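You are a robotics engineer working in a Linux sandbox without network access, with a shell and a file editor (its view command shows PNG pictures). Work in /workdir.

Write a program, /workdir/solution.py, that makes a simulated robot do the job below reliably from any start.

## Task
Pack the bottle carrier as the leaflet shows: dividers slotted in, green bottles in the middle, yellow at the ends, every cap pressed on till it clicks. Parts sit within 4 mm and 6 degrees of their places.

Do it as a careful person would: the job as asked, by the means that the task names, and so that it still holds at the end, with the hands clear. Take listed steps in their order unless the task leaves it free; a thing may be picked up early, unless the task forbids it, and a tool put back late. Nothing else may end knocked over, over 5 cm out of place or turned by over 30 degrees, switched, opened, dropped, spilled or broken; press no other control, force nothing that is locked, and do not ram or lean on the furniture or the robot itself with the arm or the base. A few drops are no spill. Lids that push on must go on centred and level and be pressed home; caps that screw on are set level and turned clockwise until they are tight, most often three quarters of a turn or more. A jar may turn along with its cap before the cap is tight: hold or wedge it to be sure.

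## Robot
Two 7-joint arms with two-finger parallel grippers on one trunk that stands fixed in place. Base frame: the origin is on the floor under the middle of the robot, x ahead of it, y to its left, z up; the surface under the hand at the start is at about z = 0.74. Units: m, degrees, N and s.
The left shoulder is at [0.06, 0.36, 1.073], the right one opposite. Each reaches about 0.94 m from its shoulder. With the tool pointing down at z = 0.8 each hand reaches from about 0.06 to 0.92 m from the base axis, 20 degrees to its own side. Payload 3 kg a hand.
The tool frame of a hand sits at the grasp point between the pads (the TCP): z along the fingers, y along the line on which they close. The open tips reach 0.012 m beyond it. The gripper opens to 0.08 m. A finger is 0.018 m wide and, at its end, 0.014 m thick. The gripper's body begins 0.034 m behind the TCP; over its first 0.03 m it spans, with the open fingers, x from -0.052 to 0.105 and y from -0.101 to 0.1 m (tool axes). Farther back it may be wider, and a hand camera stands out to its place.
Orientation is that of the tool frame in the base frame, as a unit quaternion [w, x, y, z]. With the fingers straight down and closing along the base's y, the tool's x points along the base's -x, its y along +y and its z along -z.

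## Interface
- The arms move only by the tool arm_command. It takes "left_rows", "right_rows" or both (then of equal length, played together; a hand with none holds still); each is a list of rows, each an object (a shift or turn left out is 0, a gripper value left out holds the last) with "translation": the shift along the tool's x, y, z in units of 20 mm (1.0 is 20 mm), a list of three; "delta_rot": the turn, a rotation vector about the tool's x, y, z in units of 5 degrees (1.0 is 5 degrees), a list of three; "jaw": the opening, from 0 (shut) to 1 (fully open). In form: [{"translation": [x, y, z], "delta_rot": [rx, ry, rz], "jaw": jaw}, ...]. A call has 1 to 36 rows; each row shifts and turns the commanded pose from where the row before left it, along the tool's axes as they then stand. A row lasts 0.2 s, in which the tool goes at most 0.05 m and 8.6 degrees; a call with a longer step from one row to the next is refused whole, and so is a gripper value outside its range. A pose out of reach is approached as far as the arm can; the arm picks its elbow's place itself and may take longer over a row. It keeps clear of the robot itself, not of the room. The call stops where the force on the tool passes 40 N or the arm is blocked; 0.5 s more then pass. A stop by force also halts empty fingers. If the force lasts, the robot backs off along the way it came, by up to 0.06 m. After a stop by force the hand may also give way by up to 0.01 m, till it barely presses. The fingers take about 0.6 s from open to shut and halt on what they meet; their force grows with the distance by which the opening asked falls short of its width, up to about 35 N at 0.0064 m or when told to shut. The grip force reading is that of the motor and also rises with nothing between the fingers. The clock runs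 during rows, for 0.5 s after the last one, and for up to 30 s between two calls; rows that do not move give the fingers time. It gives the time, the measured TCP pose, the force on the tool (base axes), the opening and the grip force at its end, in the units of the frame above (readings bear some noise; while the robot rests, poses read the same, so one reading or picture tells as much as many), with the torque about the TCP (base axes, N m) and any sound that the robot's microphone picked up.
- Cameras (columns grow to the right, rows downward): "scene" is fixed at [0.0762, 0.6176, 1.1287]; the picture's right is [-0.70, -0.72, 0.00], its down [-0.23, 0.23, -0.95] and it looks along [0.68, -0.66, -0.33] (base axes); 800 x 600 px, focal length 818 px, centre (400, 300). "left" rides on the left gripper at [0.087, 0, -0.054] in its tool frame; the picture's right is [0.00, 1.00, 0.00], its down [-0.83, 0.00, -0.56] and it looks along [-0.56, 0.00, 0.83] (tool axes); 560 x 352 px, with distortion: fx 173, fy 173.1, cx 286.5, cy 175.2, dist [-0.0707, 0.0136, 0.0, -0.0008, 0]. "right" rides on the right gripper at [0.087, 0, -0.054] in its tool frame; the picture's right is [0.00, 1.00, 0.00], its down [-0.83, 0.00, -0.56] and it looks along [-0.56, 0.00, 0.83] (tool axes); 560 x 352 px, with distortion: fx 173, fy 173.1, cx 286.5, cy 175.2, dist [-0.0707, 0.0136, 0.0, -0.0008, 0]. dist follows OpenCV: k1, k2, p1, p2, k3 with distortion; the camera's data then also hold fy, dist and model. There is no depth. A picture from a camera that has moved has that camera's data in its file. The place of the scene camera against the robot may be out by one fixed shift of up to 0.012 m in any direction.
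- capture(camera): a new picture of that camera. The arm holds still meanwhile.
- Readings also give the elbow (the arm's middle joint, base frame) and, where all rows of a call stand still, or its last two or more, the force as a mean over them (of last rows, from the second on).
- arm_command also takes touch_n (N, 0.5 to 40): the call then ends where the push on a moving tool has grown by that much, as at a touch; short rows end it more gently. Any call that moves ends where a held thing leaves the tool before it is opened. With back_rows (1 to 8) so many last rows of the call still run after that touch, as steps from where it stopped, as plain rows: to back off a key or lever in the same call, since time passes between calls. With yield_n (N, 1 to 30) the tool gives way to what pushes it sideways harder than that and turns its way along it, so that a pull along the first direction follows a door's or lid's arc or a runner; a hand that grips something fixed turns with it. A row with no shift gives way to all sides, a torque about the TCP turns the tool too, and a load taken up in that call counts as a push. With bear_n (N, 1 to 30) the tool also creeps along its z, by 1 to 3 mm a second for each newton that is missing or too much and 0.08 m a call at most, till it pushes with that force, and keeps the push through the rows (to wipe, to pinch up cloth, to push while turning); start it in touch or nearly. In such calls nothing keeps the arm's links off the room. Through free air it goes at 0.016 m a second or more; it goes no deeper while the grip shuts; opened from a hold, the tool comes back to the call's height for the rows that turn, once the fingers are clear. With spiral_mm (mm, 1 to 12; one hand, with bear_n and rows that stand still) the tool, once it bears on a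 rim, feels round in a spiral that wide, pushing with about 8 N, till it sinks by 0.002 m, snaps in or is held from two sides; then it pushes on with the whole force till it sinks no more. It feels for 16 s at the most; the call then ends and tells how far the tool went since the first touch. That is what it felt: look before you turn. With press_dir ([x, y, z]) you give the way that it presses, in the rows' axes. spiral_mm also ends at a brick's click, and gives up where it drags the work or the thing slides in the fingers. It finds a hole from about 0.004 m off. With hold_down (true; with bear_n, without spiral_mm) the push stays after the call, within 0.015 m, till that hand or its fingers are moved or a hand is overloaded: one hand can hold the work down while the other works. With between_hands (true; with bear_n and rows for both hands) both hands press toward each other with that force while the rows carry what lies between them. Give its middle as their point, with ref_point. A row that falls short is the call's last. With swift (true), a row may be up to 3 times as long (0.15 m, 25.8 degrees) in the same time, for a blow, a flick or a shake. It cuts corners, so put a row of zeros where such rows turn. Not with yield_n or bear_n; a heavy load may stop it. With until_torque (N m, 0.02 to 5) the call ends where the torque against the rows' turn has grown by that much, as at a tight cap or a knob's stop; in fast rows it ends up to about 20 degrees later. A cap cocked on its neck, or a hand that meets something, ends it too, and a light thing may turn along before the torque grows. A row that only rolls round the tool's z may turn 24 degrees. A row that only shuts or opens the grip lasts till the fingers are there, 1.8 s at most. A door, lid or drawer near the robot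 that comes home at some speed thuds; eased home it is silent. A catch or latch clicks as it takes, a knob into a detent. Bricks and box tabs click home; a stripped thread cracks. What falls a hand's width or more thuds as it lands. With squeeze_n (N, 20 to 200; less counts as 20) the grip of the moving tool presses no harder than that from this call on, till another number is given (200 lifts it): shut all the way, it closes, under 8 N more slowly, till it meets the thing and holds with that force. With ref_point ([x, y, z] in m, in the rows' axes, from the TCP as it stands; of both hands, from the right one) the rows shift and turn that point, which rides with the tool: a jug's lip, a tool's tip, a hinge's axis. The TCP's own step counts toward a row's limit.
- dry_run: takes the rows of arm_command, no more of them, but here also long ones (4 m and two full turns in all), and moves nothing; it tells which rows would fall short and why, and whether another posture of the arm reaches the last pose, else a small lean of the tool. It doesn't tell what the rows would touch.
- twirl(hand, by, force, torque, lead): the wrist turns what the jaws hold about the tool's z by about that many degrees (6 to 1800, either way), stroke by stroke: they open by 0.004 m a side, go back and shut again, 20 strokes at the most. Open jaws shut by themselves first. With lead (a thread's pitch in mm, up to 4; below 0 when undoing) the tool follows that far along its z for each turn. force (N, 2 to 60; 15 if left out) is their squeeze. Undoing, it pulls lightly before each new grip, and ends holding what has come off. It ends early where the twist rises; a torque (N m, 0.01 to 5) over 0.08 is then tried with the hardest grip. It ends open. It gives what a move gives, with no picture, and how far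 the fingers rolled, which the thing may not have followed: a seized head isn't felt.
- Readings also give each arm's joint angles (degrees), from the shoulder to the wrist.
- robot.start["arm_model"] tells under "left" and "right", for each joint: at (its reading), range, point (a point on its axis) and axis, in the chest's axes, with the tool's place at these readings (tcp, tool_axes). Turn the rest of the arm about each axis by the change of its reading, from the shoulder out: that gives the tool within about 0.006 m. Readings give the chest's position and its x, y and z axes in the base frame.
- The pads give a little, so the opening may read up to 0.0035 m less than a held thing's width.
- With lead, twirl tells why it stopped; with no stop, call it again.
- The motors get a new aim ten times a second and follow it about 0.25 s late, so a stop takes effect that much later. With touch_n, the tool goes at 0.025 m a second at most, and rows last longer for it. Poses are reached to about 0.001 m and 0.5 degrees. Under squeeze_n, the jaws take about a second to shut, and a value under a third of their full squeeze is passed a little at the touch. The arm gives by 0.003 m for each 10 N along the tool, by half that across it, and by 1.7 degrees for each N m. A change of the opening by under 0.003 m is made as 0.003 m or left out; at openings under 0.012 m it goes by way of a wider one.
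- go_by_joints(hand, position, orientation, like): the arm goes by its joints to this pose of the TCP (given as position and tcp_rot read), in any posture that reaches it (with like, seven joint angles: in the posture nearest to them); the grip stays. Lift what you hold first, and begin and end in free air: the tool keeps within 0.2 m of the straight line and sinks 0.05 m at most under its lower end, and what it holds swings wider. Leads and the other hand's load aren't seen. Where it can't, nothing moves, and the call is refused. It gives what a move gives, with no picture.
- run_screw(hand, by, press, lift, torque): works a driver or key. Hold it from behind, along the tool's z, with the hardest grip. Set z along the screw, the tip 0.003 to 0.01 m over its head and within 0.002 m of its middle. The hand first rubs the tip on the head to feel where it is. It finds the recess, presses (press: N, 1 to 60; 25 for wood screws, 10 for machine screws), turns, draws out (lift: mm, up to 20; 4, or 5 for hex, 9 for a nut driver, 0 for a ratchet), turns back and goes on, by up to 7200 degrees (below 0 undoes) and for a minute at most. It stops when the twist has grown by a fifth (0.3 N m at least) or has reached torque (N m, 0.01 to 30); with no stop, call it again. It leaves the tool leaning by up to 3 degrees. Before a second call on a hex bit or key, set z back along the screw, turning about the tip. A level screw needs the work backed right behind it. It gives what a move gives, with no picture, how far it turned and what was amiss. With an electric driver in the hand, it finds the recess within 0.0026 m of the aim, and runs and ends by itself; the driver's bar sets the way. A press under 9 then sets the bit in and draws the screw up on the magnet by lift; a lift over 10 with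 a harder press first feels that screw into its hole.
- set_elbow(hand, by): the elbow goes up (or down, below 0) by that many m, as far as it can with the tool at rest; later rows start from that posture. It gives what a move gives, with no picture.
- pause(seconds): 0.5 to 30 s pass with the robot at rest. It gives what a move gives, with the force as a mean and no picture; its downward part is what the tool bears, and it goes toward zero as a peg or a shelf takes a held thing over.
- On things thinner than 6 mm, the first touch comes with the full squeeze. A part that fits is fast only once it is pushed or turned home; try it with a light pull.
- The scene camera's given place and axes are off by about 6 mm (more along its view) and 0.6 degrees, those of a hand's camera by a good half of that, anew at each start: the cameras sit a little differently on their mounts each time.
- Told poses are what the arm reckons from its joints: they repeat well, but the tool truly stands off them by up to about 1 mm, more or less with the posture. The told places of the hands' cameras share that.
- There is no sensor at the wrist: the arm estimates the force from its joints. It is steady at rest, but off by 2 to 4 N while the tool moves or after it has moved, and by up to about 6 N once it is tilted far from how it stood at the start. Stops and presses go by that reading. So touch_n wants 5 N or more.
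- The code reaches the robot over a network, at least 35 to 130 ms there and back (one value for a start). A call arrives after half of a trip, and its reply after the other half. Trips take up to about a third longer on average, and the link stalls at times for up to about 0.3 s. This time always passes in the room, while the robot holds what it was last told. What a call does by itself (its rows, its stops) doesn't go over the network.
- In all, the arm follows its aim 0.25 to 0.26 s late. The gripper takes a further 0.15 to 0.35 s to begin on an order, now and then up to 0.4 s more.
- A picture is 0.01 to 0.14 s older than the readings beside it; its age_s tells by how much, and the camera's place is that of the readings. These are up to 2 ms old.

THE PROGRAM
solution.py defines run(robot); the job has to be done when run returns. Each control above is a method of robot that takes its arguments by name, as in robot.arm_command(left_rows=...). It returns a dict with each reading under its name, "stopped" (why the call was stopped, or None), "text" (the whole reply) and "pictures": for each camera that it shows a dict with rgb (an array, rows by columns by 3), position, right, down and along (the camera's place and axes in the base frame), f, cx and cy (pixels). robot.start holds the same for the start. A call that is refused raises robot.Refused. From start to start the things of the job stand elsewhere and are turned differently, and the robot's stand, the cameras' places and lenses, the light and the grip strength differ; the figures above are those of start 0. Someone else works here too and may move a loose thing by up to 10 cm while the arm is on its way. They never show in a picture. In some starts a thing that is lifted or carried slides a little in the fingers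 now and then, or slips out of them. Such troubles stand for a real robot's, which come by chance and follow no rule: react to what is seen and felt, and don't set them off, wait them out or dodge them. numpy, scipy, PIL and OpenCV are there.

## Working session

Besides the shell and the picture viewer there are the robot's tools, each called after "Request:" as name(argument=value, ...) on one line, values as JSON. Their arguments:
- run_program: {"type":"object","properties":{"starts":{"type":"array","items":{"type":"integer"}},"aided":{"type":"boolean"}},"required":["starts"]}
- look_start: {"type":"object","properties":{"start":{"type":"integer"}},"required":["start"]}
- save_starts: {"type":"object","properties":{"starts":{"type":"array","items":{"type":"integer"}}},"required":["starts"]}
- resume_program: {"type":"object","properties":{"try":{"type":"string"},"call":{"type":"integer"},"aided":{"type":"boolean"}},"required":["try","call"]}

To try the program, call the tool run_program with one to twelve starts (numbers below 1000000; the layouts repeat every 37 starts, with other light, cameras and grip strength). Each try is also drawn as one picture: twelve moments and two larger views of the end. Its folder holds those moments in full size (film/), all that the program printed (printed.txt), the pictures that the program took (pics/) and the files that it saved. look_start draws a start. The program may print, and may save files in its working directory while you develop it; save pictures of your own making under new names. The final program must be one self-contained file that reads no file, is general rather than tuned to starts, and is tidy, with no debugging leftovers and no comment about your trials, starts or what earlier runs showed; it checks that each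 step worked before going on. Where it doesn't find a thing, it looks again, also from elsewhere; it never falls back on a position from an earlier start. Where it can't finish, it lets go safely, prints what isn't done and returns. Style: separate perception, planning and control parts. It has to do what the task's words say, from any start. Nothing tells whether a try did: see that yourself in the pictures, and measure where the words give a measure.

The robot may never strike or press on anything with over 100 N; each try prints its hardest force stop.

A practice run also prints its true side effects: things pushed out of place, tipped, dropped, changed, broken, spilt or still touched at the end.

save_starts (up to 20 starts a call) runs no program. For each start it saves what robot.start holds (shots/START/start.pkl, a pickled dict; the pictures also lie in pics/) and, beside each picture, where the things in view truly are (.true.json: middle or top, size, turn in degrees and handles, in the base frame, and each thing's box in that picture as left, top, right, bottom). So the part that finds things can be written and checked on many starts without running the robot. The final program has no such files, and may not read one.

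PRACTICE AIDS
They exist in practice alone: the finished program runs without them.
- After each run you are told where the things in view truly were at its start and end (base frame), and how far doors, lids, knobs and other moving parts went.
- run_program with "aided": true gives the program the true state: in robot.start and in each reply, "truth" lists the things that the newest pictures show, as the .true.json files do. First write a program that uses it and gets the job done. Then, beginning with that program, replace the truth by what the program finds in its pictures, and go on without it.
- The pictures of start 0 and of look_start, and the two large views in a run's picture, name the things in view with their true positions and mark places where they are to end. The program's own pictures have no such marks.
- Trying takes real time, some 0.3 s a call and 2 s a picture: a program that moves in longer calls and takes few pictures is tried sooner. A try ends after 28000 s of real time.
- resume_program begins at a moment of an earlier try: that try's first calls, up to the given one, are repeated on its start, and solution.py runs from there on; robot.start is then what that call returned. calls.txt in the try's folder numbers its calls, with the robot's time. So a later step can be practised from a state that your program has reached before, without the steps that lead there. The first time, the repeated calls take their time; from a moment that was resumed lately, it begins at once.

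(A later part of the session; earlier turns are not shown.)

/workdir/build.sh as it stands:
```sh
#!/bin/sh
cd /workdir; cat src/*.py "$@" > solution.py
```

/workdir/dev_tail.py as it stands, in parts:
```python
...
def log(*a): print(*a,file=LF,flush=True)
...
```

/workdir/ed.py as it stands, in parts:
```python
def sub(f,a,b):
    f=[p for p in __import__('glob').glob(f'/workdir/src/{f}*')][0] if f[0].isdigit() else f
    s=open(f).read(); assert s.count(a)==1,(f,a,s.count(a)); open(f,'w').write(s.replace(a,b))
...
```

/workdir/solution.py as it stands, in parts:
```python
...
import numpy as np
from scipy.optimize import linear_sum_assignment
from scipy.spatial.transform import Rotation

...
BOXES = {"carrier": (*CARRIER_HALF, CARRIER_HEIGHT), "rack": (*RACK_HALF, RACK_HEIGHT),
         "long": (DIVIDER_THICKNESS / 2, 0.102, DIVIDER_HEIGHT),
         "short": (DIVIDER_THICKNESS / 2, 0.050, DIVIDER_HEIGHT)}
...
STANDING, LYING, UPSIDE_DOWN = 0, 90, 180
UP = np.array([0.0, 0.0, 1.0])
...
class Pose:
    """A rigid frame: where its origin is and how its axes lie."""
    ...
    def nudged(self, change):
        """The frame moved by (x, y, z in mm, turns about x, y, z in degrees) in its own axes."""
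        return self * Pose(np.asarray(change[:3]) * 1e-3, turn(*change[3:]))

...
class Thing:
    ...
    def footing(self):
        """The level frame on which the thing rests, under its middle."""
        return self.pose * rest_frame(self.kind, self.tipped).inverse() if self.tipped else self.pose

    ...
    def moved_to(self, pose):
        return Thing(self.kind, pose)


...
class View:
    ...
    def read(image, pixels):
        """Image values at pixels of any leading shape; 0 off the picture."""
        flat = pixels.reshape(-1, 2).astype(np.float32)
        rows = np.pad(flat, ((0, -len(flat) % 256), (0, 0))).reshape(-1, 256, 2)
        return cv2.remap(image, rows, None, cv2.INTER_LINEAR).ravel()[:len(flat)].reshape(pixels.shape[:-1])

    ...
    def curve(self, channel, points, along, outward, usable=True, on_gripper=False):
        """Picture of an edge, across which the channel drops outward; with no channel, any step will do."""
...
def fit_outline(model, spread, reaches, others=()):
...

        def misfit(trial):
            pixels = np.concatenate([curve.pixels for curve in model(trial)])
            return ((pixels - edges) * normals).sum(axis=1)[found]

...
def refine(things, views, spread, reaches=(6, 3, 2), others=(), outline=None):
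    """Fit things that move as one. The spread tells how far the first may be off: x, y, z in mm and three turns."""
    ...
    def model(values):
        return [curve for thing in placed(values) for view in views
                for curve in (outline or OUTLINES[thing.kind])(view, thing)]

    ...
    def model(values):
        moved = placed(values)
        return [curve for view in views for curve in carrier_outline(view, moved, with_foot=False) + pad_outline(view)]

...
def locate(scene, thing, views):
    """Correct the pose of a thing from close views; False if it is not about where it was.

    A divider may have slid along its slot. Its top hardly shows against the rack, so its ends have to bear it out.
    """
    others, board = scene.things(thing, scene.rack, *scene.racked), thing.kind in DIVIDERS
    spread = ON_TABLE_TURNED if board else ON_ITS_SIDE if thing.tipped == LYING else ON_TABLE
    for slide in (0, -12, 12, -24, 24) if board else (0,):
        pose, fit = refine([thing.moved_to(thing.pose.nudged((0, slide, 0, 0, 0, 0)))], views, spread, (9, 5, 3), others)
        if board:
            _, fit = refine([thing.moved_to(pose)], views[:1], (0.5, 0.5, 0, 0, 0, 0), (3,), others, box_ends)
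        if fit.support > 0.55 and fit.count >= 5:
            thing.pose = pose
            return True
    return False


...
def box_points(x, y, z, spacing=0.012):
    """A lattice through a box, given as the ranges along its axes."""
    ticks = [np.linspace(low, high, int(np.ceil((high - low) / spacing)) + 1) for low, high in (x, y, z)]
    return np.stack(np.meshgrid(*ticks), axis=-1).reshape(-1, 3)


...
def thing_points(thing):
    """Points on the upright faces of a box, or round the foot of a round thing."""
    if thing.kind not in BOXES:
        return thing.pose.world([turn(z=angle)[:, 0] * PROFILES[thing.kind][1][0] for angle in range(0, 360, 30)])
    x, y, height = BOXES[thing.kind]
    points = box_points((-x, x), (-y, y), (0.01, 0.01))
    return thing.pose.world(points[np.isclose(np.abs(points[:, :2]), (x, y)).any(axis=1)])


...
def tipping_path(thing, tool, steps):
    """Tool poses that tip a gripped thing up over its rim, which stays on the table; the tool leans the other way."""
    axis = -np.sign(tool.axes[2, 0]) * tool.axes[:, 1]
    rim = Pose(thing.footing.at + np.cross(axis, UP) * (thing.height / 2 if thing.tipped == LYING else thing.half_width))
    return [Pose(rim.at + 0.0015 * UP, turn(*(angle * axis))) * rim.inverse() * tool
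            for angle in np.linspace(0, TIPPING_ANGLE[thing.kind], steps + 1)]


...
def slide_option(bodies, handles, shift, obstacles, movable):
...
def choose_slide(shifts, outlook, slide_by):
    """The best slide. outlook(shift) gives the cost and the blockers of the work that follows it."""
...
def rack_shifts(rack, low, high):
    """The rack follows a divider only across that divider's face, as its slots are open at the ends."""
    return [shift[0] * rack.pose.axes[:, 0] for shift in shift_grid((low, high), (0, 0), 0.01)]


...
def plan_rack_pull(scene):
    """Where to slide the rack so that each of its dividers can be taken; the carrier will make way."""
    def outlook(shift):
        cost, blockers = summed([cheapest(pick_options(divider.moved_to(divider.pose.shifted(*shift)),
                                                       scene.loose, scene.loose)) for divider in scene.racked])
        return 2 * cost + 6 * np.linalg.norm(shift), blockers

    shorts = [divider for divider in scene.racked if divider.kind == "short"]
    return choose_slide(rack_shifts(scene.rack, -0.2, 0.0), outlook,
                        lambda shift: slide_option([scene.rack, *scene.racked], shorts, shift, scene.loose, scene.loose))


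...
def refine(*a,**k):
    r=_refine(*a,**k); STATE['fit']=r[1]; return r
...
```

```bash
cd /workdir && ls runs | tail -20; grep -n "blocked" -B12 -A12 runs/036_start84/log.txt | cut -c1-260 | head -80
```

```text
032_start18
033_start12
033_start18
033_start19
033_start74
033_start75
033_start76
034_start75
035_start74
035_start75
035_start77
035_start78
035_start79
035_start80
036_start81
036_start82
036_start83
036_start84
036_start85
036_start87
371-    call 462 t=897.7 right {'touch_n': 7.0} at [ 391.3 -220.2  755.6] F [-1.8 -0.8  0. ] w 0.0281 ["stopped in row 7 (right hand): touch 
372-    push 7.0 left 0.1 side [-0.7 -0.3]
373-  look 98 call 465 right [ 390.6 -219.7  924.6] yaw 75 j 22
374-    locate cap True sup 1.00 n 22 weak 1.00 v [ 0.4 -0.8 -0.2] 
375-stand_up [call 465] cap[ 391.3 -220.5]<90 yaw 75>
376-  look 99 call 467 right [ 371.3 -297.8  924.6] yaw 75 j 15
377-    find_open_end 75 -> 77 []
378-  look 100 call 469 right [ 392.1 -215.   928.2] yaw 77 j 16
379-    locate cap True sup 1.00 n 22 weak 1.00 v [-0.1  0.8  1.4] 
380-  look 101 call 471 right [ 392.8 -215.2  803.6] yaw 76 j 17
381-    locate cap True sup 1.00 n 22 weak 1.00 v [ 0.1 -0.3  0.3] 
382-    grip cap w 0.0284 at [ 392.8 -215.6  757.8] F 31.8
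383:    call 477 t=924.0 right {} at [ 385.5 -243.1  806.5] F [-3.  -2.1 -0.4] w 0.0366 ['stops so far: 1', "stopped in row 5 (right hand): the arm was blocked (arm near the robot's body) 
384:!! call 477 look 101 in stand_up: the right arm was stopped: stopped in row 5 (right hand): the arm was blocked (arm near the robot's body); the commanded pose is now the measured one
385-survey [call 477]
386-    unwind right -135.3 -> [-8.5, -35.2, -0.8, 140.5, -0.3, 74.8, -9.0] load False None
387-  look 102 call 484 left [ 679.4   29.4 1018.9] yaw 0 j 14
388-  look 103 call 486 left [ 740.   199.9 1029.8] yaw -0 j 3
389-  look 104 call 488 left [ 699.5  400.  1029.4] yaw -0 j -11
390-  look 105 call 490 left [ 419.3  329.3 1049.9] yaw -0 j -8
391-  look 106 call 493 right [ 680.2  -29.2 1020.5] yaw -0 j 13
392-  look 107 call 495 right [ 739.9 -200.7 1030.4] yaw -0 j 1
393-  look 108 call 497 right [ 700.4 -400.5 1030.1] yaw -0 j -13
394-  look 109 call 499 right [ 420.1 -330.7 1049. ] yaw 0 j -10
395-    carrier_in sup 0.83 n 107 weak 0.54 v [ 0.3 -0.3 -0.1] [643.   -0.2] 0.2
396-    read_scene missing [] carrier [643.   -0.2] rack [777.   2.] 8.0 cap[ 387.1 -247.7]
```

```bash
cd /workdir && ./build.sh && python3 - <<'EOF'
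import ast,re,collections
src=open('solution.py').read()
tree=ast.parse(src)
names=collections.Counter(re.findall(r'[A-Za-z_][A-Za-z_0-9]*',src))
defs=[]
for n in ast.walk(tree):
    if isinstance(n,(ast.FunctionDef,ast.ClassDef)): defs.append(n.name)
    elif isinstance(n,ast.Import): defs+= [a.asname or a.name for a in n.names]
    elif isinstance(n,ast.ImportFrom): defs+=[a.asname or a.name for a in n.names]
for n in tree.body:
    if isinstance(n,ast.Assign):
        for t in n.targets:
            defs+=[x.id for x in ast.walk(t) if isinstance(x,ast.Name)]
print('unused', [d for d in defs if names[d]<2])
for n in ast.walk(tree):
    if isinstance(n,ast.FunctionDef):
        used={x.id for x in ast.walk(n) if isinstance(x,ast.Name) and isinstance(x.ctx,ast.Load)}
        stored={x.id for x in ast.walk(n) if isinstance(x,ast.Name) and isinstance(x.ctx,ast.Store)}
        args={a.arg for a in n.args.args}
        un=(stored|args)-used-{'_','self'}
        if un: print(n.name,un)
for i,l in enumerate(src.split('\n'),1):
    if len(l)>120: print(i,len(l),l[:80])
print(len(src.split('\n')))
for w in ('truth','debug','TODO','trial','start 0','open(','pickle'):
    print(w,[i for i,l in enumerate(src.split('\n'),1) if w in l])
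EOF
grep -n "^class\|^def\|^# ===\|^# ---" solution.py | awk -F: '{print $1}' | head -0; sed -n 195,205p solution.py; sed -n 376,384p solution.py
```

```text
unused ['linear_sum_assignment', 'run', '__mul__']
thing_points {'height'}
866 121         pose, fit = refine([thing.moved_to(thing.pose.nudged((0, slide, 0, 0, 0,
1238 121     rim = Pose(thing.footing.at + np.cross(axis, UP) * (thing.height / 2 if thin
1329 121                         lambda shift: slide_option([scene.rack, *scene.racked], 
1994
truth []
debug []
TODO []
trial [361, 362]
start 0 []
open( []
pickle []

class Setback(Exception):
    """A step did not work; the job looks again and decides anew."""


# ======================================================================================
# Perception
# ======================================================================================

MOUNT = Pose(np.array([0.08665, 0.0, -0.0533]), turn(y=-34.19) @ turn(z=90.0))
MOUNT_SPREAD = (3.0, 3.0, 3.0, 0.6, 0.6, 0.6)
    weakest = (hits / np.maximum(usable, 1))[usable >= 5].min(initial=1.0)
    return Fit(values, hits.sum() / max(usable.sum(), 1), hits.sum(), weakest)


# ---- Outlines of the things --------------------------------------------------------------

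def straight_edge(view, channel, frame, start, end, outward, count, **options):
    points = frame.world(np.linspace(start, end, count))
    along = frame.axes @ unit(np.subtract(end, start))
```

```bash
cd /workdir && cat ed.py && python3 - <<'EOF'
from ed import *
sub('10','from scipy.optimize import linear_sum_assignment\n','')
sub('30','    x, y, height = BOXES[thing.kind]\n    points = box_points((-x, x)','    x, y, _ = BOXES[thing.kind]\n    points = box_points((-x, x)')
sub('24','''        pose, fit = refine([thing.moved_to(thing.pose.nudged((0, slide, 0, 0, 0, 0)))], views, spread, (9, 5, 3), others)
''','''        guess = thing.moved_to(thing.pose.nudged((0, slide, 0, 0, 0, 0)))
        pose, fit = refine([guess], views, spread, (9, 5, 3), others)
''')
sub('30','''    rim = Pose(thing.footing.at + np.cross(axis, UP) * (thing.height / 2 if thing.tipped == LYING else thing.half_width))
''','''    lever = thing.height / 2 if thing.tipped == LYING else thing.half_width
    rim = Pose(thing.footing.at + lever * np.cross(axis, UP))
''')
sub('30','''    return choose_slide(rack_shifts(scene.rack, -0.2, 0.0), outlook,
                        lambda shift: slide_option([scene.rack, *scene.racked], shorts, shift, scene.loose, scene.loose))
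''','''    return choose_slide(rack_shifts(scene.rack, -0.2, 0.0), outlook, lambda shift: slide_option(
        [scene.rack, *scene.racked], shorts, shift, scene.loose, scene.loose))
''')
sub('20','''        def misfit(trial):
            pixels = np.concatenate([curve.pixels for curve in model(trial)])''','''        def misfit(guess):
            pixels = np.concatenate([curve.pixels for curve in model(guess)])''')
EOF
./build.sh && python3 -c "import solution" && awk 'length>120' solution.py | wc -l; cp -r src src_bak_037
```

```text
def sub(f,a,b):
    f=[p for p in __import__('glob').glob(f'/workdir/src/{f}*')][0] if f[0].isdigit() else f
    s=open(f).read(); assert s.count(a)==1,(f,a,s.count(a)); open(f,'w').write(s.replace(a,b))
def between(f,a,b,new):
    """replace from the start of a up to (not including) b"""
    f=[p for p in __import__('glob').glob(f'/workdir/src/{f}*')][0] if f[0].isdigit() else f
    s=open(f).read(); assert s.count(a)==1,(f,a,s.count(a)); i=s.index(a); j=s.index(b,i+1) if b else len(s)
    open(f,'w').write(s[:i]+new+s[j:])
0
```

```bash
cd /workdir && ./build.sh dev_tail.py && cat ck.py a4.py | head -80
```

```text
"""summary of tries from their logs"""
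import sys,glob,re,os
for d in sorted(sum((glob.glob('runs/'+a) for a in sys.argv[1:]),[]),key=lambda d:(d[:8],int(d.split('start')[1]))):
    print('==',d[5:],' / '.join(l.strip()[:150] for l in open(d+'/printed.txt') if not l.startswith('Looking again')))
"""near misses per try"""
import sys,glob,re
for d in sorted(sum((glob.glob('runs/'+a) for a in sys.argv[1:]),[])):
    t=open(d+'/log.txt').read()
    blocks=re.split(r'\n(?=\S)',t)
    def tries(name,pat): return ''.join(str(min(9,len(re.findall(pat,b)))) for b in blocks if b.startswith(name))
    cars=[tuple(map(float,m)) for m in re.findall(r'carrier_in .*\] \[ *([-\d.]+) +([-\d.]+) *\]',t)]
    print(d[5:],'ins',tries('insert','measure_held'),'cap',tries('put_cap_on','locate_neck'),'press',tries('press_home','push '),'clear',t.count('\nclear_away'),'unw',t.count('unwind'),t.count('load True'),'short',t.count('out of reach,'),'lost',len(re.findall(r'carrier_in.*None',t)),
      'moved %.0f'%(((cars[0][0]-cars[-1][0])**2+(cars[0][1]-cars[-1][1])**2)**.5),'Fmax',max(float(m) for m in re.findall(r'grip .* F ([\d.]+)',t)))
```

Request:
run_program(starts=[88,89,90,91,93,111], aided=true)

```text
start 88: the program ran to its end; ended at 941 s after 500 calls; force stops 0; side effects: none; picture: runs/037_start88/film.png
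truly, at the start (base frame, m): long divider middle [0.843, -0.03, 0.773], turned -103.0 degrees; short divider middle [0.743, -0.007, 0.773], turned -103.0 degrees; short divider middle [0.776, -0.014, 0.773], turned -103.0 degrees; short divider middle [0.809, -0.022, 0.773], turned -103.0 degrees; refill bottle middle [0.668, 0.144, 0.809], turned -78.0 degrees; refill bottle middle [0.826, 0.126, 0.809], turned -70.0 degrees; refill bottle middle [0.653, 0.242, 0.809], turned 13.0 degrees; refill bottle middle [0.728, 0.253, 0.809], turned 71.0 degrees; refill bottle middle [0.664, -0.208, 0.809], turned 82.0 degrees; refill bottle middle [0.762, -0.245, 0.809], turned 161.0 degrees; refill bottle middle [0.688, -0.33, 0.809], turned -178.0 degrees; refill bottle middle [0.806, -0.345, 0.809], turned -120.0 degrees; bottle cap middle [0.46, 0.084, 0.751], turned -76.0 degrees; bottle cap middle [0.517, 0.008, 0.751], turned 6.0 degrees; bottle cap middle [0.541, 0.216, 0.751], turned 98.0 degrees; bottle cap middle [0.634, 0.355, 0.751], turned 134.0 degrees
truly, at the end (base frame, m): long divider middle [0.623, -0.049, 0.772], turned -90.0 degrees; short divider middle [0.623, -0.101, 0.772], turned 180.0 degrees; short divider middle [0.623, 0.003, 0.772], turned 179.0 degrees; short divider middle [0.624, -0.049, 0.772], turned 180.0 degrees; refill bottle middle [0.597, -0.022, 0.813], turned -93.0 degrees; refill bottle middle [0.597, 0.029, 0.813], turned -100.0 degrees; refill bottle middle [0.649, 0.03, 0.813], turned -16.0 degrees; refill bottle middle [0.649, -0.023, 0.813], turned 86.0 degrees; refill bottle middle [0.649, -0.128, 0.813], turned 82.0 degrees; refill bottle middle [0.597, -0.076, 0.813], turned 147.0 degrees; refill bottle middle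 [0.649, -0.076, 0.813], turned -164.0 degrees; refill bottle middle [0.596, -0.127, 0.813], turned -121.0 degrees; bottle cap middle [0.597, -0.022, 0.877], turned -76.0 degrees; bottle cap middle [0.649, -0.023, 0.877], turned -17.0 degrees; bottle cap middle [0.649, 0.03, 0.877], turned 22.0 degrees; bottle cap middle [0.597, 0.029, 0.877], turned 133.0 degrees
!! call 51 look 23 in take: the cap is not where it was
Looking again: the cap is not where it was.
The carrier is packed.
calls 500 looks 105

start 89: the program ran to its end; ended at 921 s after 479 calls; force stops 1, the hardest at 40 N; side effects: none; picture: runs/037_start89/film.png
truly, at the start (base frame, m): long divider middle [0.846, -0.052, 0.773], turned -89.0 degrees; short divider middle [0.744, -0.054, 0.773], turned -89.0 degrees; short divider middle [0.778, -0.054, 0.773], turned -89.0 degrees; short divider middle [0.812, -0.053, 0.773], turned -89.0 degrees; refill bottle middle [0.566, 0.099, 0.809], turned -82.0 degrees; refill bottle middle [0.749, 0.062, 0.809], turned -151.0 degrees; refill bottle middle [0.652, 0.141, 0.809], turned 39.0 degrees; refill bottle middle [0.792, 0.189, 0.809], turned 64.0 degrees; refill bottle middle [0.632, -0.305, 0.809], turned 103.0 degrees; refill bottle middle [0.815, -0.31, 0.809], turned 171.0 degrees; refill bottle middle [0.666, -0.404, 0.809], turned 163.0 degrees; refill bottle middle [0.71, -0.287, 0.809], turned -123.0 degrees; bottle cap middle [0.641, 0.073, 0.751], turned 21.0 degrees; bottle cap middle [0.515, 0.019, 0.751], turned 132.0 degrees; bottle cap middle [0.395, 0.094, 0.751], turned -35.0 degrees; bottle cap middle [0.551, 0.335, 0.751], turned -81.0 degrees
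truly, at the end (base frame, m): long divider middle [0.624, -0.1, 0.772], turned -90.0 degrees; short divider middle [0.624, -0.152, 0.772], turned -180.0 degrees; short divider middle [0.623, -0.048, 0.772], turned -180.0 degrees; short divider middle [0.624, -0.101, 0.772], turned -180.0 degrees; refill bottle middle [0.65, -0.075, 0.813], turned -97.0 degrees; refill bottle middle [0.596, -0.022, 0.813], turned -121.0 degrees; refill bottle middle [0.649, -0.023, 0.813], turned 9.0 degrees; refill bottle middle [0.598, -0.074, 0.813], turned 79.0 degrees; refill bottle middle [0.598, -0.178, 0.813], turned 118.0 degrees; refill bottle middle [0.649, -0.126, 0.813], turned 171.0 degrees; refill bottle middle [0.597, -0.128, 0.813], turned -167.0 degrees; refill bottle middle [0.649, -0.178, 0.813], turned -123.0 degrees; bottle cap middle [0.65, -0.075, 0.877], turned 36.0 degrees; bottle cap middle [0.598, -0.074, 0.877], turned -168.0 degrees; bottle cap middle [0.596, -0.022, 0.877], turned 10.0 degrees; bottle cap middle [0.649, -0.023, 0.877], turned -81.0 degrees
!! call 411 look 83 in take: the cap is not where it was
Looking again: the cap is not where it was.
The carrier is packed.
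calls 479 looks 100

start 90: the program ran to its end; ended at 887 s after 445 calls; force stops 0; side effects: none; picture: runs/037_start90/film.png
truly, at the start (base frame, m): long divider middle [0.853, 0.1, 0.773], turned -90.0 degrees; short divider middle [0.751, 0.1, 0.773], turned -90.0 degrees; short divider middle [0.785, 0.1, 0.773], turned -90.0 degrees; short divider middle [0.819, 0.1, 0.773], turned -90.0 degrees; refill bottle middle [0.761, 0.218, 0.809], turned -89.0 degrees; refill bottle middle [0.683, 0.269, 0.809], turned -67.0 degrees; refill bottle middle [0.758, 0.311, 0.809], turned 9.0 degrees; refill bottle middle [0.694, 0.4, 0.809], turned 47.0 degrees; refill bottle middle [0.68, -0.066, 0.809], turned 94.0 degrees; refill bottle middle [0.792, -0.031, 0.809], turned 142.0 degrees; refill bottle middle [0.635, -0.138, 0.809], turned -142.0 degrees; refill bottle middle [0.846, -0.186, 0.809], turned -157.0 degrees; bottle cap middle [0.558, 0.265, 0.751], turned -146.0 degrees; bottle cap middle [0.635, 0.33, 0.751], turned 94.0 degrees; bottle cap middle [0.457, 0.255, 0.751], turned 15.0 degrees; bottle cap middle [0.628, 0.456, 0.751], turned -110.0 degrees
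truly, at the end (base frame, m): long divider middle [0.64, 0.082, 0.772], turned -90.0 degrees; short divider middle [0.641, 0.03, 0.772], turned -180.0 degrees; short divider middle [0.641, 0.135, 0.772], turned -180.0 degrees; short divider middle [0.641, 0.082, 0.772], turned 0.0 degrees; refill bottle middle [0.614, 0.109, 0.813], turned -104.0 degrees; refill bottle middle [0.615, 0.161, 0.813], turned -53.0 degrees; refill bottle middle [0.666, 0.161, 0.813], turned -6.0 degrees; refill bottle middle [0.665, 0.11, 0.813], turned 47.0 degrees; refill bottle middle [0.667, 0.004, 0.813], turned 108.0 degrees; refill bottle middle [0.666, 0.055, 0.813], turned 157.0 degrees; refill bottle middle [0.615, 0.056, 0.813], turned -127.0 degrees; refill bottle middle [0.614, 0.003, 0.813], turned 82.0 degrees; bottle cap middle [0.665, 0.11, 0.877], turned -131.0 degrees; bottle cap middle [0.615, 0.161, 0.877], turned 95.0 degrees; bottle cap middle [0.666, 0.161, 0.877], turned 31.0 degrees; bottle cap middle [0.614, 0.109, 0.877], turned -125.0 degrees
The carrier is packed.
calls 445 looks 90

start 91: the program ran to its end; ended at 1018 s after 518 calls; force stops 0; side effects: none; picture: runs/037_start91/film.png
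truly, at the start (base frame, m): long divider middle [0.851, 0.0, 0.773], turned -86.0 degrees; short divider middle [0.749, -0.006, 0.773], turned -86.0 degrees; short divider middle [0.783, -0.004, 0.773], turned -86.0 degrees; short divider middle [0.817, -0.002, 0.773], turned -86.0 degrees; refill bottle middle [0.675, 0.214, 0.809], turned -114.0 degrees; refill bottle middle [0.808, 0.159, 0.809], turned -6.0 degrees; refill bottle middle [0.668, 0.317, 0.809], turned -10.0 degrees; refill bottle middle [0.753, 0.231, 0.809], turned 23.0 degrees; refill bottle middle [0.776, -0.122, 0.809], turned 112.0 degrees; refill bottle middle [0.829, -0.2, 0.809], turned 135.0 degrees; refill bottle middle [0.701, -0.192, 0.809], turned -160.0 degrees; refill bottle middle [0.855, -0.286, 0.809], turned -118.0 degrees; bottle cap middle [0.602, 0.203, 0.751], turned -167.0 degrees; bottle cap middle [0.466, 0.087, 0.751], turned 107.0 degrees; bottle cap middle [0.533, 0.235, 0.751], turned -96.0 degrees; bottle cap middle [0.477, 0.351, 0.751], turned 121.0 degrees
truly, at the end (base frame, m): long divider middle [0.623, 0.001, 0.772], turned -90.0 degrees; short divider middle [0.623, -0.05, 0.772], turned -180.0 degrees; short divider middle [0.622, 0.053, 0.772], turned 0.0 degrees; short divider middle [0.623, 0.001, 0.772], turned 0.0 degrees; refill bottle middle [0.649, 0.028, 0.813], turned -144.0 degrees; refill bottle middle [0.596, 0.081, 0.813], turned -35.0 degrees; refill bottle middle [0.649, 0.081, 0.813], turned -55.0 degrees; refill bottle middle [0.597, 0.027, 0.813], turned 38.0 degrees; refill bottle middle [0.598, -0.078, 0.813], turned 142.0 degrees; refill bottle middle [0.648, -0.025, 0.813], turned 165.0 degrees; refill bottle middle [0.597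, -0.026, 0.813], turned -131.0 degrees; refill bottle middle [0.648, -0.078, 0.813], turned -73.0 degrees; bottle cap middle [0.649, 0.028, 0.877], turned -137.0 degrees; bottle cap middle [0.597, 0.027, 0.877], turned 91.0 degrees; bottle cap middle [0.649, 0.081, 0.877], turned -80.0 degrees; bottle cap middle [0.596, 0.081, 0.877], turned 122.0 degrees
The carrier is packed.
calls 518 looks 99

start 93: the program ran to its end; ended at 983 s after 514 calls; force stops 0; side effects: none; picture: runs/037_start93/film.png
truly, at the start (base frame, m): long divider middle [0.846, -0.014, 0.773], turned -89.0 degrees; short divider middle [0.744, -0.016, 0.773], turned -89.0 degrees; short divider middle [0.778, -0.015, 0.773], turned -89.0 degrees; short divider middle [0.812, -0.015, 0.773], turned -89.0 degrees; refill bottle middle [0.68, 0.191, 0.809], turned -89.0 degrees; refill bottle middle [0.786, 0.112, 0.809], turned -27.0 degrees; refill bottle middle [0.658, 0.323, 0.809], turned -5.0 degrees; refill bottle middle [0.8, 0.235, 0.809], turned 87.0 degrees; refill bottle middle [0.657, -0.193, 0.809], turned 20.0 degrees; refill bottle middle [0.767, -0.131, 0.809], turned -180.0 degrees; refill bottle middle [0.799, -0.211, 0.809], turned -169.0 degrees; refill bottle middle [0.727, -0.301, 0.809], turned -136.0 degrees; bottle cap middle [0.539, 0.162, 0.751], turned -21.0 degrees; bottle cap middle [0.604, 0.18, 0.751], turned 44.0 degrees; bottle cap middle [0.688, 0.264, 0.751], turned -106.0 degrees; bottle cap middle [0.622, 0.237, 0.751], turned 174.0 degrees
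truly, at the end (base frame, m): long divider middle [0.641, 0.001, 0.772], turned -90.0 degrees; short divider middle [0.64, -0.052, 0.772], turned -180.0 degrees; short divider middle [0.64, 0.053, 0.772], turned -180.0 degrees; short divider middle [0.641, 0.001, 0.772], turned -180.0 degrees; refill bottle middle [0.614, 0.027, 0.813], turned -120.0 degrees; refill bottle middle [0.614, 0.078, 0.813], turned -29.0 degrees; refill bottle middle [0.666, 0.078, 0.813], turned -15.0 degrees; refill bottle middle [0.666, 0.028, 0.813], turned 102.0 degrees; refill bottle middle [0.615, -0.078, 0.813], turned 20.0 degrees; refill bottle middle [0.614, -0.026, 0.813], turned -180.0 degrees; refill bottle middle [0.667, -0.026, 0.813], turned 177.0 degrees; refill bottle middle [0.666, -0.076, 0.813], turned -137.0 degrees; bottle cap middle [0.614, 0.027, 0.877], turned -36.0 degrees; bottle cap middle [0.666, 0.028, 0.877], turned 90.0 degrees; bottle cap middle [0.614, 0.078, 0.877], turned -107.0 degrees; bottle cap middle [0.666, 0.078, 0.877], turned -171.0 degrees
!! call 61 look 24 in take: the green bottle slipped out of the right hand
Looking again: the green bottle slipped out of the right hand.
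!! call 287 look 69 in take: the yellow bottle slipped out of the left hand
Looking again: the yellow bottle slipped out of the left hand.
The carrier is packed.
calls 514 looks 110

start 111: the program ran to its end; ended at 992 s after 500 calls; force stops 1, the hardest at 40 N; side effects: none; picture: runs/037_start111/film.png
truly, at the start (base frame, m): long divider middle [0.889, -0.022, 0.773], turned -88.0 degrees; short divider middle [0.787, -0.025, 0.773], turned -88.0 degrees; short divider middle [0.821, -0.024, 0.773], turned -88.0 degrees; short divider middle [0.855, -0.023, 0.773], turned -88.0 degrees; refill bottle middle [0.718, 0.194, 0.809], turned -72.0 degrees; refill bottle middle [0.832, 0.122, 0.809], turned -29.0 degrees; refill bottle middle [0.685, 0.331, 0.809], turned -15.0 degrees; refill bottle middle [0.792, 0.323, 0.809], turned 78.0 degrees; refill bottle middle [0.74, -0.179, 0.809], turned 96.0 degrees; refill bottle middle [0.847, -0.21, 0.809], turned 169.0 degrees; refill bottle middle [0.689, -0.318, 0.809], turned -164.0 degrees; refill bottle middle [0.803, -0.325, 0.809], turned -103.0 degrees; bottle cap middle [0.588, 0.014, 0.751], turned 177.0 degrees; bottle cap middle [0.549, 0.225, 0.751], turned 131.0 degrees; bottle cap middle [0.572, 0.167, 0.751], turned -39.0 degrees; bottle cap middle [0.584, 0.365, 0.751], turned -23.0 degrees
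truly, at the end (base frame, m): long divider middle [0.673, 0.018, 0.772], turned -90.0 degrees; short divider middle [0.673, -0.034, 0.772], turned 180.0 degrees; short divider middle [0.674, 0.07, 0.772], turned 0.0 degrees; short divider middle [0.673, 0.018, 0.772], turned 180.0 degrees; refill bottle middle [0.648, 0.045, 0.813], turned -73.0 degrees; refill bottle middle [0.699, 0.095, 0.813], turned 105.0 degrees; refill bottle middle [0.648, 0.098, 0.813], turned -46.0 degrees; refill bottle middle [0.698, 0.045, 0.813], turned 78.0 degrees; refill bottle middle [0.698, -0.061, 0.813], turned 95.0 degrees; refill bottle middle [0.647, -0.008, 0.813], turned -161.0 degrees; refill bottle middle [0.699, -0.009, 0.813], turned -135.0 degrees; refill bottle middle [0.647, -0.06, 0.813], turned -103.0 degrees; bottle cap middle [0.648, 0.045, 0.877], turned -49.0 degrees; bottle cap middle [0.648, 0.098, 0.877], turned 145.0 degrees; bottle cap middle [0.698, 0.045, 0.877], turned -39.0 degrees; bottle cap middle [0.699, 0.095, 0.877], turned -114.0 degrees
!! call 454 look 88 in clear_away: a part cannot be gripped where it is
Looking again: a part cannot be gripped where it is.
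The carrier is packed.
calls 500 looks 102
```

```bash
cd /workdir && python3 a4.py '037*'; grep -n "40 N\|passed\|over 40\|stops so far: 1" runs/037_start89/log.txt | head -3 | cut -c1-300;  grep -n "stops so far: 1" -m1 -B14 -A6 runs/037_start89/log.txt | cut -c1-330; echo ======; grep -n "stops so far: 1" -m1 -B14 -A6 runs/037_start111/log.txt | cut -c1-330; echo =====; grep -n "cannot be gripped" -B25 -A40 runs/037_start111/log.txt | cut -c1-260
```

```text
037_start111 ins 111111111111 cap 11121111 press 11111111 clear 2 unw 3 0 short 0 lost 1 moved 28 Fmax 37.7
037_start88 ins 111111111111 cap 11121111 press 11111111 clear 1 unw 0 0 short 0 lost 2 moved 18 Fmax 30.5
037_start89 ins 111111111111 cap 11111111 press 11111111 clear 0 unw 0 0 short 0 lost 1 moved 19 Fmax 31.6
037_start90 ins 111111111111 cap 11111111 press 11111111 clear 0 unw 1 0 short 0 lost 1 moved 17 Fmax 29.5
037_start91 ins 111111111111 cap 41111121 press 11111111 clear 2 unw 2 0 short 0 lost 1 moved 19 Fmax 24.5
037_start93 ins 111111111111 cap 11111111 press 11111111 clear 2 unw 0 0 short 0 lost 1 moved 2 Fmax 32.6
57:    call 81 t=159.5 right {'touch_n': 7.0} at [ 602.1 -133.4  794.6] F [-0.3  1.   0.1] w 0.0023 ['stops so far: 1, the hardest at 40 N', 'stopped in row 18 (right hand): the force on the tool passed its limit at 40 N (the readings are from after the stop) 
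73:    call 100 t=202.8 right {'touch_n': 7.0} at [585.  -99.8 794.4] F [-0.4  0.4  0. ] w 0.0029 ['stops so far: 1, the hardest at 40 N', "stopped in row 18 (right hand): touch 
89:    call 120 t=245.2 right {'touch_n': 7.0} at [584.  -47.5 793.9] F [-0.1  0.6 -0.6] w 0.0029 ['stops so far: 1, the hardest at 40 N', "stopped in row 18 (right hand): touch 
43-      moved [1] short divider [744. -54. 773.]->[694. -55. 773.] tilt 0 yaw -90.0
44-      moved [2] short divider [778. -54. 773.]->[728. -54. 773.] tilt 0 yaw -90.0
45-      moved [3] short divider [812. -53. 773.]->[762. -54. 773.] tilt 0 yaw -90.0
46-  look 27 call 69 right [798.4 -87.3 924.8] yaw 91 j 12
47-    locate long True sup 1.00 n 12 weak 1.00 v [ 0.3 -0.1] true-est [-0.3 -1.   0. ] dyaw 0.1
48-    grip long w 0.0023 at [796.  -88.  795.5] F 31.1
49-deliver [call 73] right seat:long[0. 0.]
50-insert [call 73] right seat:long[0. 0.] yaw 90 lean 0
51-  look 28 call 76 right [ 601.8 -135.9  902.2] yaw 90 j 4 held[0] true-believed [ 1.1 -0.1 -0.3] tilt 0 (0.3)
52-    carrier_in sup 1.00 n 47 weak 1.00 v [ 0.2 -0.  -0. ] [ 601.9 -101.2] 0.1
53-  look 29 call 78 left [430.3 -49.4 963. ] yaw -17 j -56
54-    carrier_in sup 1.00 n 64 weak 1.00 v [ 1.7  2.  -0.1] [603.6 -99.2] -0.0
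55-    measure_held long sup 0.62 n 42 weak 0.00 v [ 0.1 -3.  -0.1 -0.1] change(tool) [ 2.8 -0.1 -0. ] turn [-0.  0. -0.] true-est [-1.7 -0.3  0.3] dyaw 0.1
56-    measure_from_aside change(tool) [ 2.8 -0.1 -0. ] turn [-0.  0. -0.] true-est [0.  1.7 0.3] dyaw -0.1
57:    call 81 t=159.5 right {'touch_n': 7.0} at [ 602.1 -133.4  794.6] F [-0.3  1.   0.1] w 0.0023 ['stops so far: 1, the hardest at 40 N', 'stopped in row 18 (right hand): the force on the tool passed its limit at 40 N (the readings are from after the stop) 
58-    push 7.0 left 0.1 side [ 0.5 -0. ]
59-take [call 83] opt(0.5,-1,yaw 91,lean 0) short[763.3 -53.3]
60-  look 30 call 86 right [763.5 -53.  924.8] yaw 1 j 22
61-      moved [0] long divider [ 602. -102.  880.]->[602. -99. 772.] tilt 1 yaw -90.0
62-  look 31 call 88 right [763.7 -71.2 925. ] yaw 91 j 11
63-    locate short True sup 1.00 n 12 weak 1.00 v [0.3 0. ] true-est [ 0.4 -0.5  0. ] dyaw 1.0
======
103-    measure_from_aside change(tool) [0.5 0.3 0.4] turn [ 0.  0. -0.] true-est [-0.3 -0.6  0.3] dyaw 0.2
104-    call 135 t=283.7 left {'touch_n': 7.0} at [555.7  72.2 793.5] F [-0.8  0.8  1.2] w 0.0029 ["stopped in row 18 (left hand): touch 
105-    push 7.0 left -0.3 side [ 0.7 -0.2]
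106-slide [call 137] slide(1.3,[100.    2.9   0. ],[]) rack[711.2 -28.8]
107-  look 41 call 140 right [658.6 -30.4 924.7] yaw 1 j 53
108-      moved [2] short divider [573.  71. 879.]->[573.  72. 772.] tilt 0 yaw 0.0
109-  look 42 call 142 right [659.1 -30.1 925.1] yaw 91 j 40
110-    locate short True sup 1.00 n 12 weak 1.00 v [ 0.2 -0. ] true-est [-0.5  0.8  0. ] dyaw 1.0
111-    grip short w 0.0029 at [660.3 -29.8 794.8] F 37.5
112-take [call 148] opt(0.4,-1,yaw 90,lean 0) short[760.7 -26.5]
113-  look 43 call 150 right [760.9 -27.1 925.6] yaw -0 j 39
114-      moved [1] short divider [660. -28. 773.]->[760. -26. 773.] tilt 0 yaw -90.0
115-  look 44 call 152 right [761.2  -9.  925.6] yaw 90 j 32
116-    locate short True sup 1.00 n 12 weak 1.00 v [ 0.3 -0.1] true-est [-0.9  0.5  0. ] dyaw 0.5
117:    call 154 t=328.5 right {'squeeze_n': 20} at [760.6  -9.  795.4] F [0.3 0.7 0.5] w 0.004 ['stops so far: 1, the hardest at 40 N', 'stopped in row 1 (right hand): the force on the tool passed its limit at 40 N (the readings are from after the stop) 
118-    grip short w 0.0029 at [760.6  -9.  795.4] F 37.1
119-deliver [call 156] right seat:short[  0. -52.]
120-insert [call 156] right seat:short[  0. -52.] yaw -0 lean 0
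121-  look 45 call 159 right [589.6 -31.2 902. ] yaw -0 j 57 held[1] true-believed [ 0.   0.3 -0.4] tilt 0 (0.1)
122-    carrier_in sup 1.00 n 50 weak 1.00 v [ 0.8 -1.2 -0.3] [573.3  19.5] -0.3
123-    unwind left 106.3 -> [-8.5, -35.2, -1.0, 140.6, -0.3, 74.4, -9.2] load False None
=====
338-    measure_held cap sup 0.89 n 42 weak 0.73 v [-0.8  0.   0.1 -0.1] change(tool) [-0.8 -0.  -0.1] turn [ 0. -0. -0.] true-est [-0.2 -0.   0.1] dyaw 86.8
339-    locate_neck sup 1.00 n 17 weak 1.00 v [1.7 2.6] true-est [-0.7 -1.  -0.5] dyaw 17.0
340-    call 428 t=870.4 left {'touch_n': 7.0} at [647.3  45.9 883.3] F [-0.8  1.1  2.6] w 0.0288 ['stops so far: 1, the hardest at 40 N', "stopped in row 7 (left hand): touch 
341-    push 7.0 left 1.2 side [-0.  -0.5]
342-press_home [call 430] left seat:cap[-26.  26.] [0.6 0.  0.9]
343-    call 434 t=880.1 left {'touch_n': 30.0} at [649.4  45.  900.3] F [-2.3  0.7  4.6] w 0.0 ['heard: snap', 'stops so far: 1, the hardest at 40 N', "stopped in row 13 (left hand): touch snap
344-    push 30.0 left 1.3 side [ 1.7 -1. ]
345-take [call 435] opt(0.2,1,yaw -45,lean 0) cap[572.4 166.3]
346-  look 86 call 437 left [570.7 167.  925.5] yaw -45 j 13
347-      moved [12] bottle cap [646.  43. 920.]->[648.  45. 877.] tilt 0 yaw -49.0
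348-    locate cap True sup 1.00 n 18 weak 1.00 v [-0.4  1.1] true-est [ 0.  -0.5  0. ] dyaw 51.0
349-  look 87 call 439 left [571.7 167.9 803.6] yaw -45 j 14
350-    locate cap True sup 1.00 n 18 weak 1.00 v [-0.   0.5] true-est [ 0.  -0.9  0. ] dyaw 51.0
351-    grip cap w 0.0288 at [571.7 167.9 755.5] F 37.2
352-deliver [call 443] left seat:cap[26. 26.]
353-put_cap_on [call 443] left seat:cap[26. 26.] yaw -46 lean 0
354-  look 88 call 445 left [698.   43.  924.7] yaw -46 j 19 held[14] true-believed [-0.6 -0.6  0.2] tilt 0 (0.1)
355-    measure_held cap sup 0.91 n 43 weak 0.80 v [ 1.2  0.1 -0.5  0. ] change(tool) [-1.2  0.1  0.5] turn [ 0.  0. -0.] true-est [-1.  -0.1  0.3] dyaw -84.5
356-    locate_neck sup 1.00 n 17 weak 1.00 v [0.1 2.5] true-est [-0.1 -0.4 -0.5] dyaw -12.0
357-    call 447 t=903.4 left {'touch_n': 7.0} at [697.8  46.  882.9] F [-0.9  2.3  2. ] w 0.0288 ['stops so far: 1, the hardest at 40 N', "stopped in row 7 (left hand): touch 
358-    push 7.0 left 0.9 side [ 0.6 -0.3]
359-press_home [call 449] left seat:cap[26. 26.] [0.7 0.  0.9]
360-    call 453 t=912.9 left {'touch_n': 30.0} at [700.9  43.7 900.6] F [-0.2  1.4  4.6] w 0.0 ['heard: snap', 'stops so far: 1, the hardest at 40 N', "stopped in row 14 (left hand): touch snap
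361-    push 30.0 left 1.6 side [ 2.8 -1.7]
362-clear_away [call 454] ['cap[ 662.4 -141.4]']
363:!! call 454 look 88 in clear_away: a part cannot be gripped where it is
364-survey [call 454]
365-  look 89 call 456 left [ 680.    30.1 1019.5] yaw -0 j 26
366-      moved [14] bottle cap [698.  42. 920.]->[698.  45. 877.] tilt 0 yaw -39.0
367-  look 90 call 458 left [ 740.3  200.6 1029.6] yaw -0 j 14
368-  look 91 call 460 left [ 700.3  400.3 1029.2] yaw -0 j 1
369-  look 92 call 462 left [ 420.2  329.  1048.9] yaw -0 j 5
370-  look 93 call 465 right [ 679.3  -30.5 1019.6] yaw 0 j 31
371-  look 94 call 467 right [ 739.7 -199.1 1030. ] yaw 0 j 20
372-  look 95 call 469 right [ 699.2 -399.8 1030.3] yaw 0 j 9
373-  look 96 call 471 right [ 420.1 -329.7 1050. ] yaw -0 j 14
374-    carrier_in sup 0.83 n 63 weak 0.14 v [1.3 0.3 0.1] [673.   17.4] -0.5
375-    read_scene missing [] carrier [673.   17.4] rack [813. -25.] -0.0 cap[ 662.5 -141.5]
376-take [call 471] opt(0.7,-1,yaw 90,lean 8) cap[ 662.5 -141.5]
377-  look 97 call 473 right [ 662.1 -140.6  925.6] yaw 90 j 22
378-    locate cap True sup 1.00 n 18 weak 1.00 v [0.6 0.2] 
379-  look 98 call 475 right [ 662.8 -141.4  804.1] yaw 90 j 22
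380-    locate cap True sup 0.89 n 16 weak 0.89 v [-0.2 -0.1] 
381-    grip cap w 0.0292 at [ 662.4 -141.5  756.1] F 37.2
382-deliver [call 479] right seat:cap[-26. -26.]
383-put_cap_on [call 479] right seat:cap[-26. -26.] yaw 44 lean 8
384-  look 99 call 482 right [646.6  -8.2 924.4] yaw 44 j 41
385-    measure_held cap sup 0.85 n 40 weak 0.73 v [ 1.2 -0.1 -0.1  0.3] change(tool) [-1.3 -0.1  0.3] turn [ 0.   0.1 -0. ] 
386-    locate_neck sup 1.00 n 17 weak 1.00 v [1. 0.] true-est [-0.8  0.4 -0.5] dyaw -71.0
387-    call 487 t=967.5 right {'touch_n': 7.0} at [646.7  -8.7 883.3] F [0.4 0.1 0. ] w 0.0292 ['stops so far: 1, the hardest at 40 N', "stopped in row 7 (right hand): touch 
388-    push 7.0 left 1.1 side [0.  0.6]
389-press_home [call 489] right seat:cap[-26. -26.] [ 0.6 -0.   0.9]
390-    call 493 t=977.1 right {'touch_n': 30.0} at [650.9  -7.6 901. ] F [0.4 0.1 3.9] w 0.0 ['heard: snap', 'stops so far: 1, the hardest at 40 N', "stopped in row 13 (right hand): touch snap
391-    push 30.0 left 2.0 side [3.1 0.8]
392-inspect [call 494]
393-  look 100 call 497 left [ 732.6   17.2 1039.4] yaw -0 j 21
394-  look 101 call 499 left [ 673.2   -2.5 1039.9] yaw -90 j 13
395-    carrier_in sup 0.80 n 59 weak 0.58 v [0.1 1.7 0.1] [673.1  19.1] -0.4
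396-    seen_in_seat seat:cap[26. 26.] True sup 0.78 n 28 weak 0.72 v [-0.8  0.1]
397-    seen_in_seat seat:cap[-26.  26.] True sup 0.83 n 30 weak 0.72 v [1.3 0.2]
398-    seen_in_seat seat:cap[ 26. -26.] True sup 0.94 n 34 weak 0.89 v [ 0.3 -1.7]
399-    seen_in_seat seat:cap[-26. -26.] True sup 0.92 n 33 weak 0.83 v [ 0.8 -0.3]
400-    seen_in_seat seat:cap[26. 78.] True sup 0.86 n 31 weak 0.72 v [-0.6 -1.8]
401-    seen_in_seat seat:cap[-26.  78.] True sup 0.92 n 33 weak 0.89 v [0.4 0.4]
402-    seen_in_seat seat:cap[ 26. -78.] True sup 1.00 n 36 weak 1.00 v [ 0.1 -0.7]
403-    seen_in_seat seat:cap[-26. -78.] True sup 0.97 n 35 weak 0.94 v [ 0.8 -0.5]
```

```bash
cd /workdir && cat > a5.py <<'EOF'
"""where moved things ended, against their neighbours"""
import glob,re,numpy as np
H=np.array([54.6,106.6])
def parse(l):
    c=re.search(r'carrier \[ *([-\d.]+) +([-\d.]+) *\]',l); 
    th=[(k,np.array([float(x),float(y)])) for k,x,y in re.findall(r'(green|yellow|cap)\[ *([-\d.]+) +([-\d.]+) *\]',l)]
    return np.array([float(c[1]),float(c[2])]),th
n=0
for d in sorted(glob.glob('runs/*/log.txt')):
    L=open(d).read().split('\n'); n+=1
    prev=None; why=None; put=[]
    for i,l in enumerate(L):
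        if l.startswith('!!'): why=l
        if l.startswith('take '): last=l
        if 'read_scene' in l and 'carrier [' in l:
            c,th=parse(l)
            if why and 'is not where it was' in why and 'put' not in why and prev is not None and 'carrier' not in why:
                m=re.search(r'(green|yellow|cap)\[ *([-\d.]+) +([-\d.]+) *\]',last)
                if m:
                    p=np.array([float(m[2]),float(m[3])])
                    new=[q for k,q in th if k==m[1] and min(np.linalg.norm(q-r) for _,r in prev)>8 and np.linalg.norm(q-p)<115]
                    for q in new:
                        gap=lambda q:np.linalg.norm(np.maximum(np.abs(q-c)-H,0))
                        print(d[5:-8],why[3:12],m[1],p,'->',q,'by %.0f'%np.linalg.norm(q-p),'carrier gap %.0f->%.0f'%(gap(p),gap(q)),'nearest %.0f'%min([np.linalg.norm(q-r) for _,r in th if r is not q]+[999]), 'left',len(th))
            prev=th; why=None
print(n)
EOF
python3 a5.py
```

```text
031_start1 call 51 l cap [415.7 315.8] -> [359.2 291.1] by 62 carrier gap 271->293 nearest 184 left 16
033_start76 call 412  cap [ 422.3 -305.7] -> [ 478.6 -289.2] by 59 carrier gap 222->172 nearest 285 left 4
035_start74 call 51 l cap [588.4  14.2] -> [539.1  54. ] by 63 carrier gap 49->98 nearest 118 left 16
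035_start75 call 50 l cap [547.1 -95.7] -> [559.3 -29.9] by 67 carrier gap 40->28 nearest 128 left 16
035_start78 call 355  cap [551. 351.] -> [604.8 412.3] by 82 carrier gap 245->306 nearest 195 left 5
037_start88 call 51 l cap [517.1   8.3] -> [524.   82.2] by 74 carrier gap 70->68 nearest 65 left 16
037_start89 call 411  cap [641.   73.6] -> [660.3 125.3] by 55 carrier gap 67->119 nearest 179 left 2
82
```

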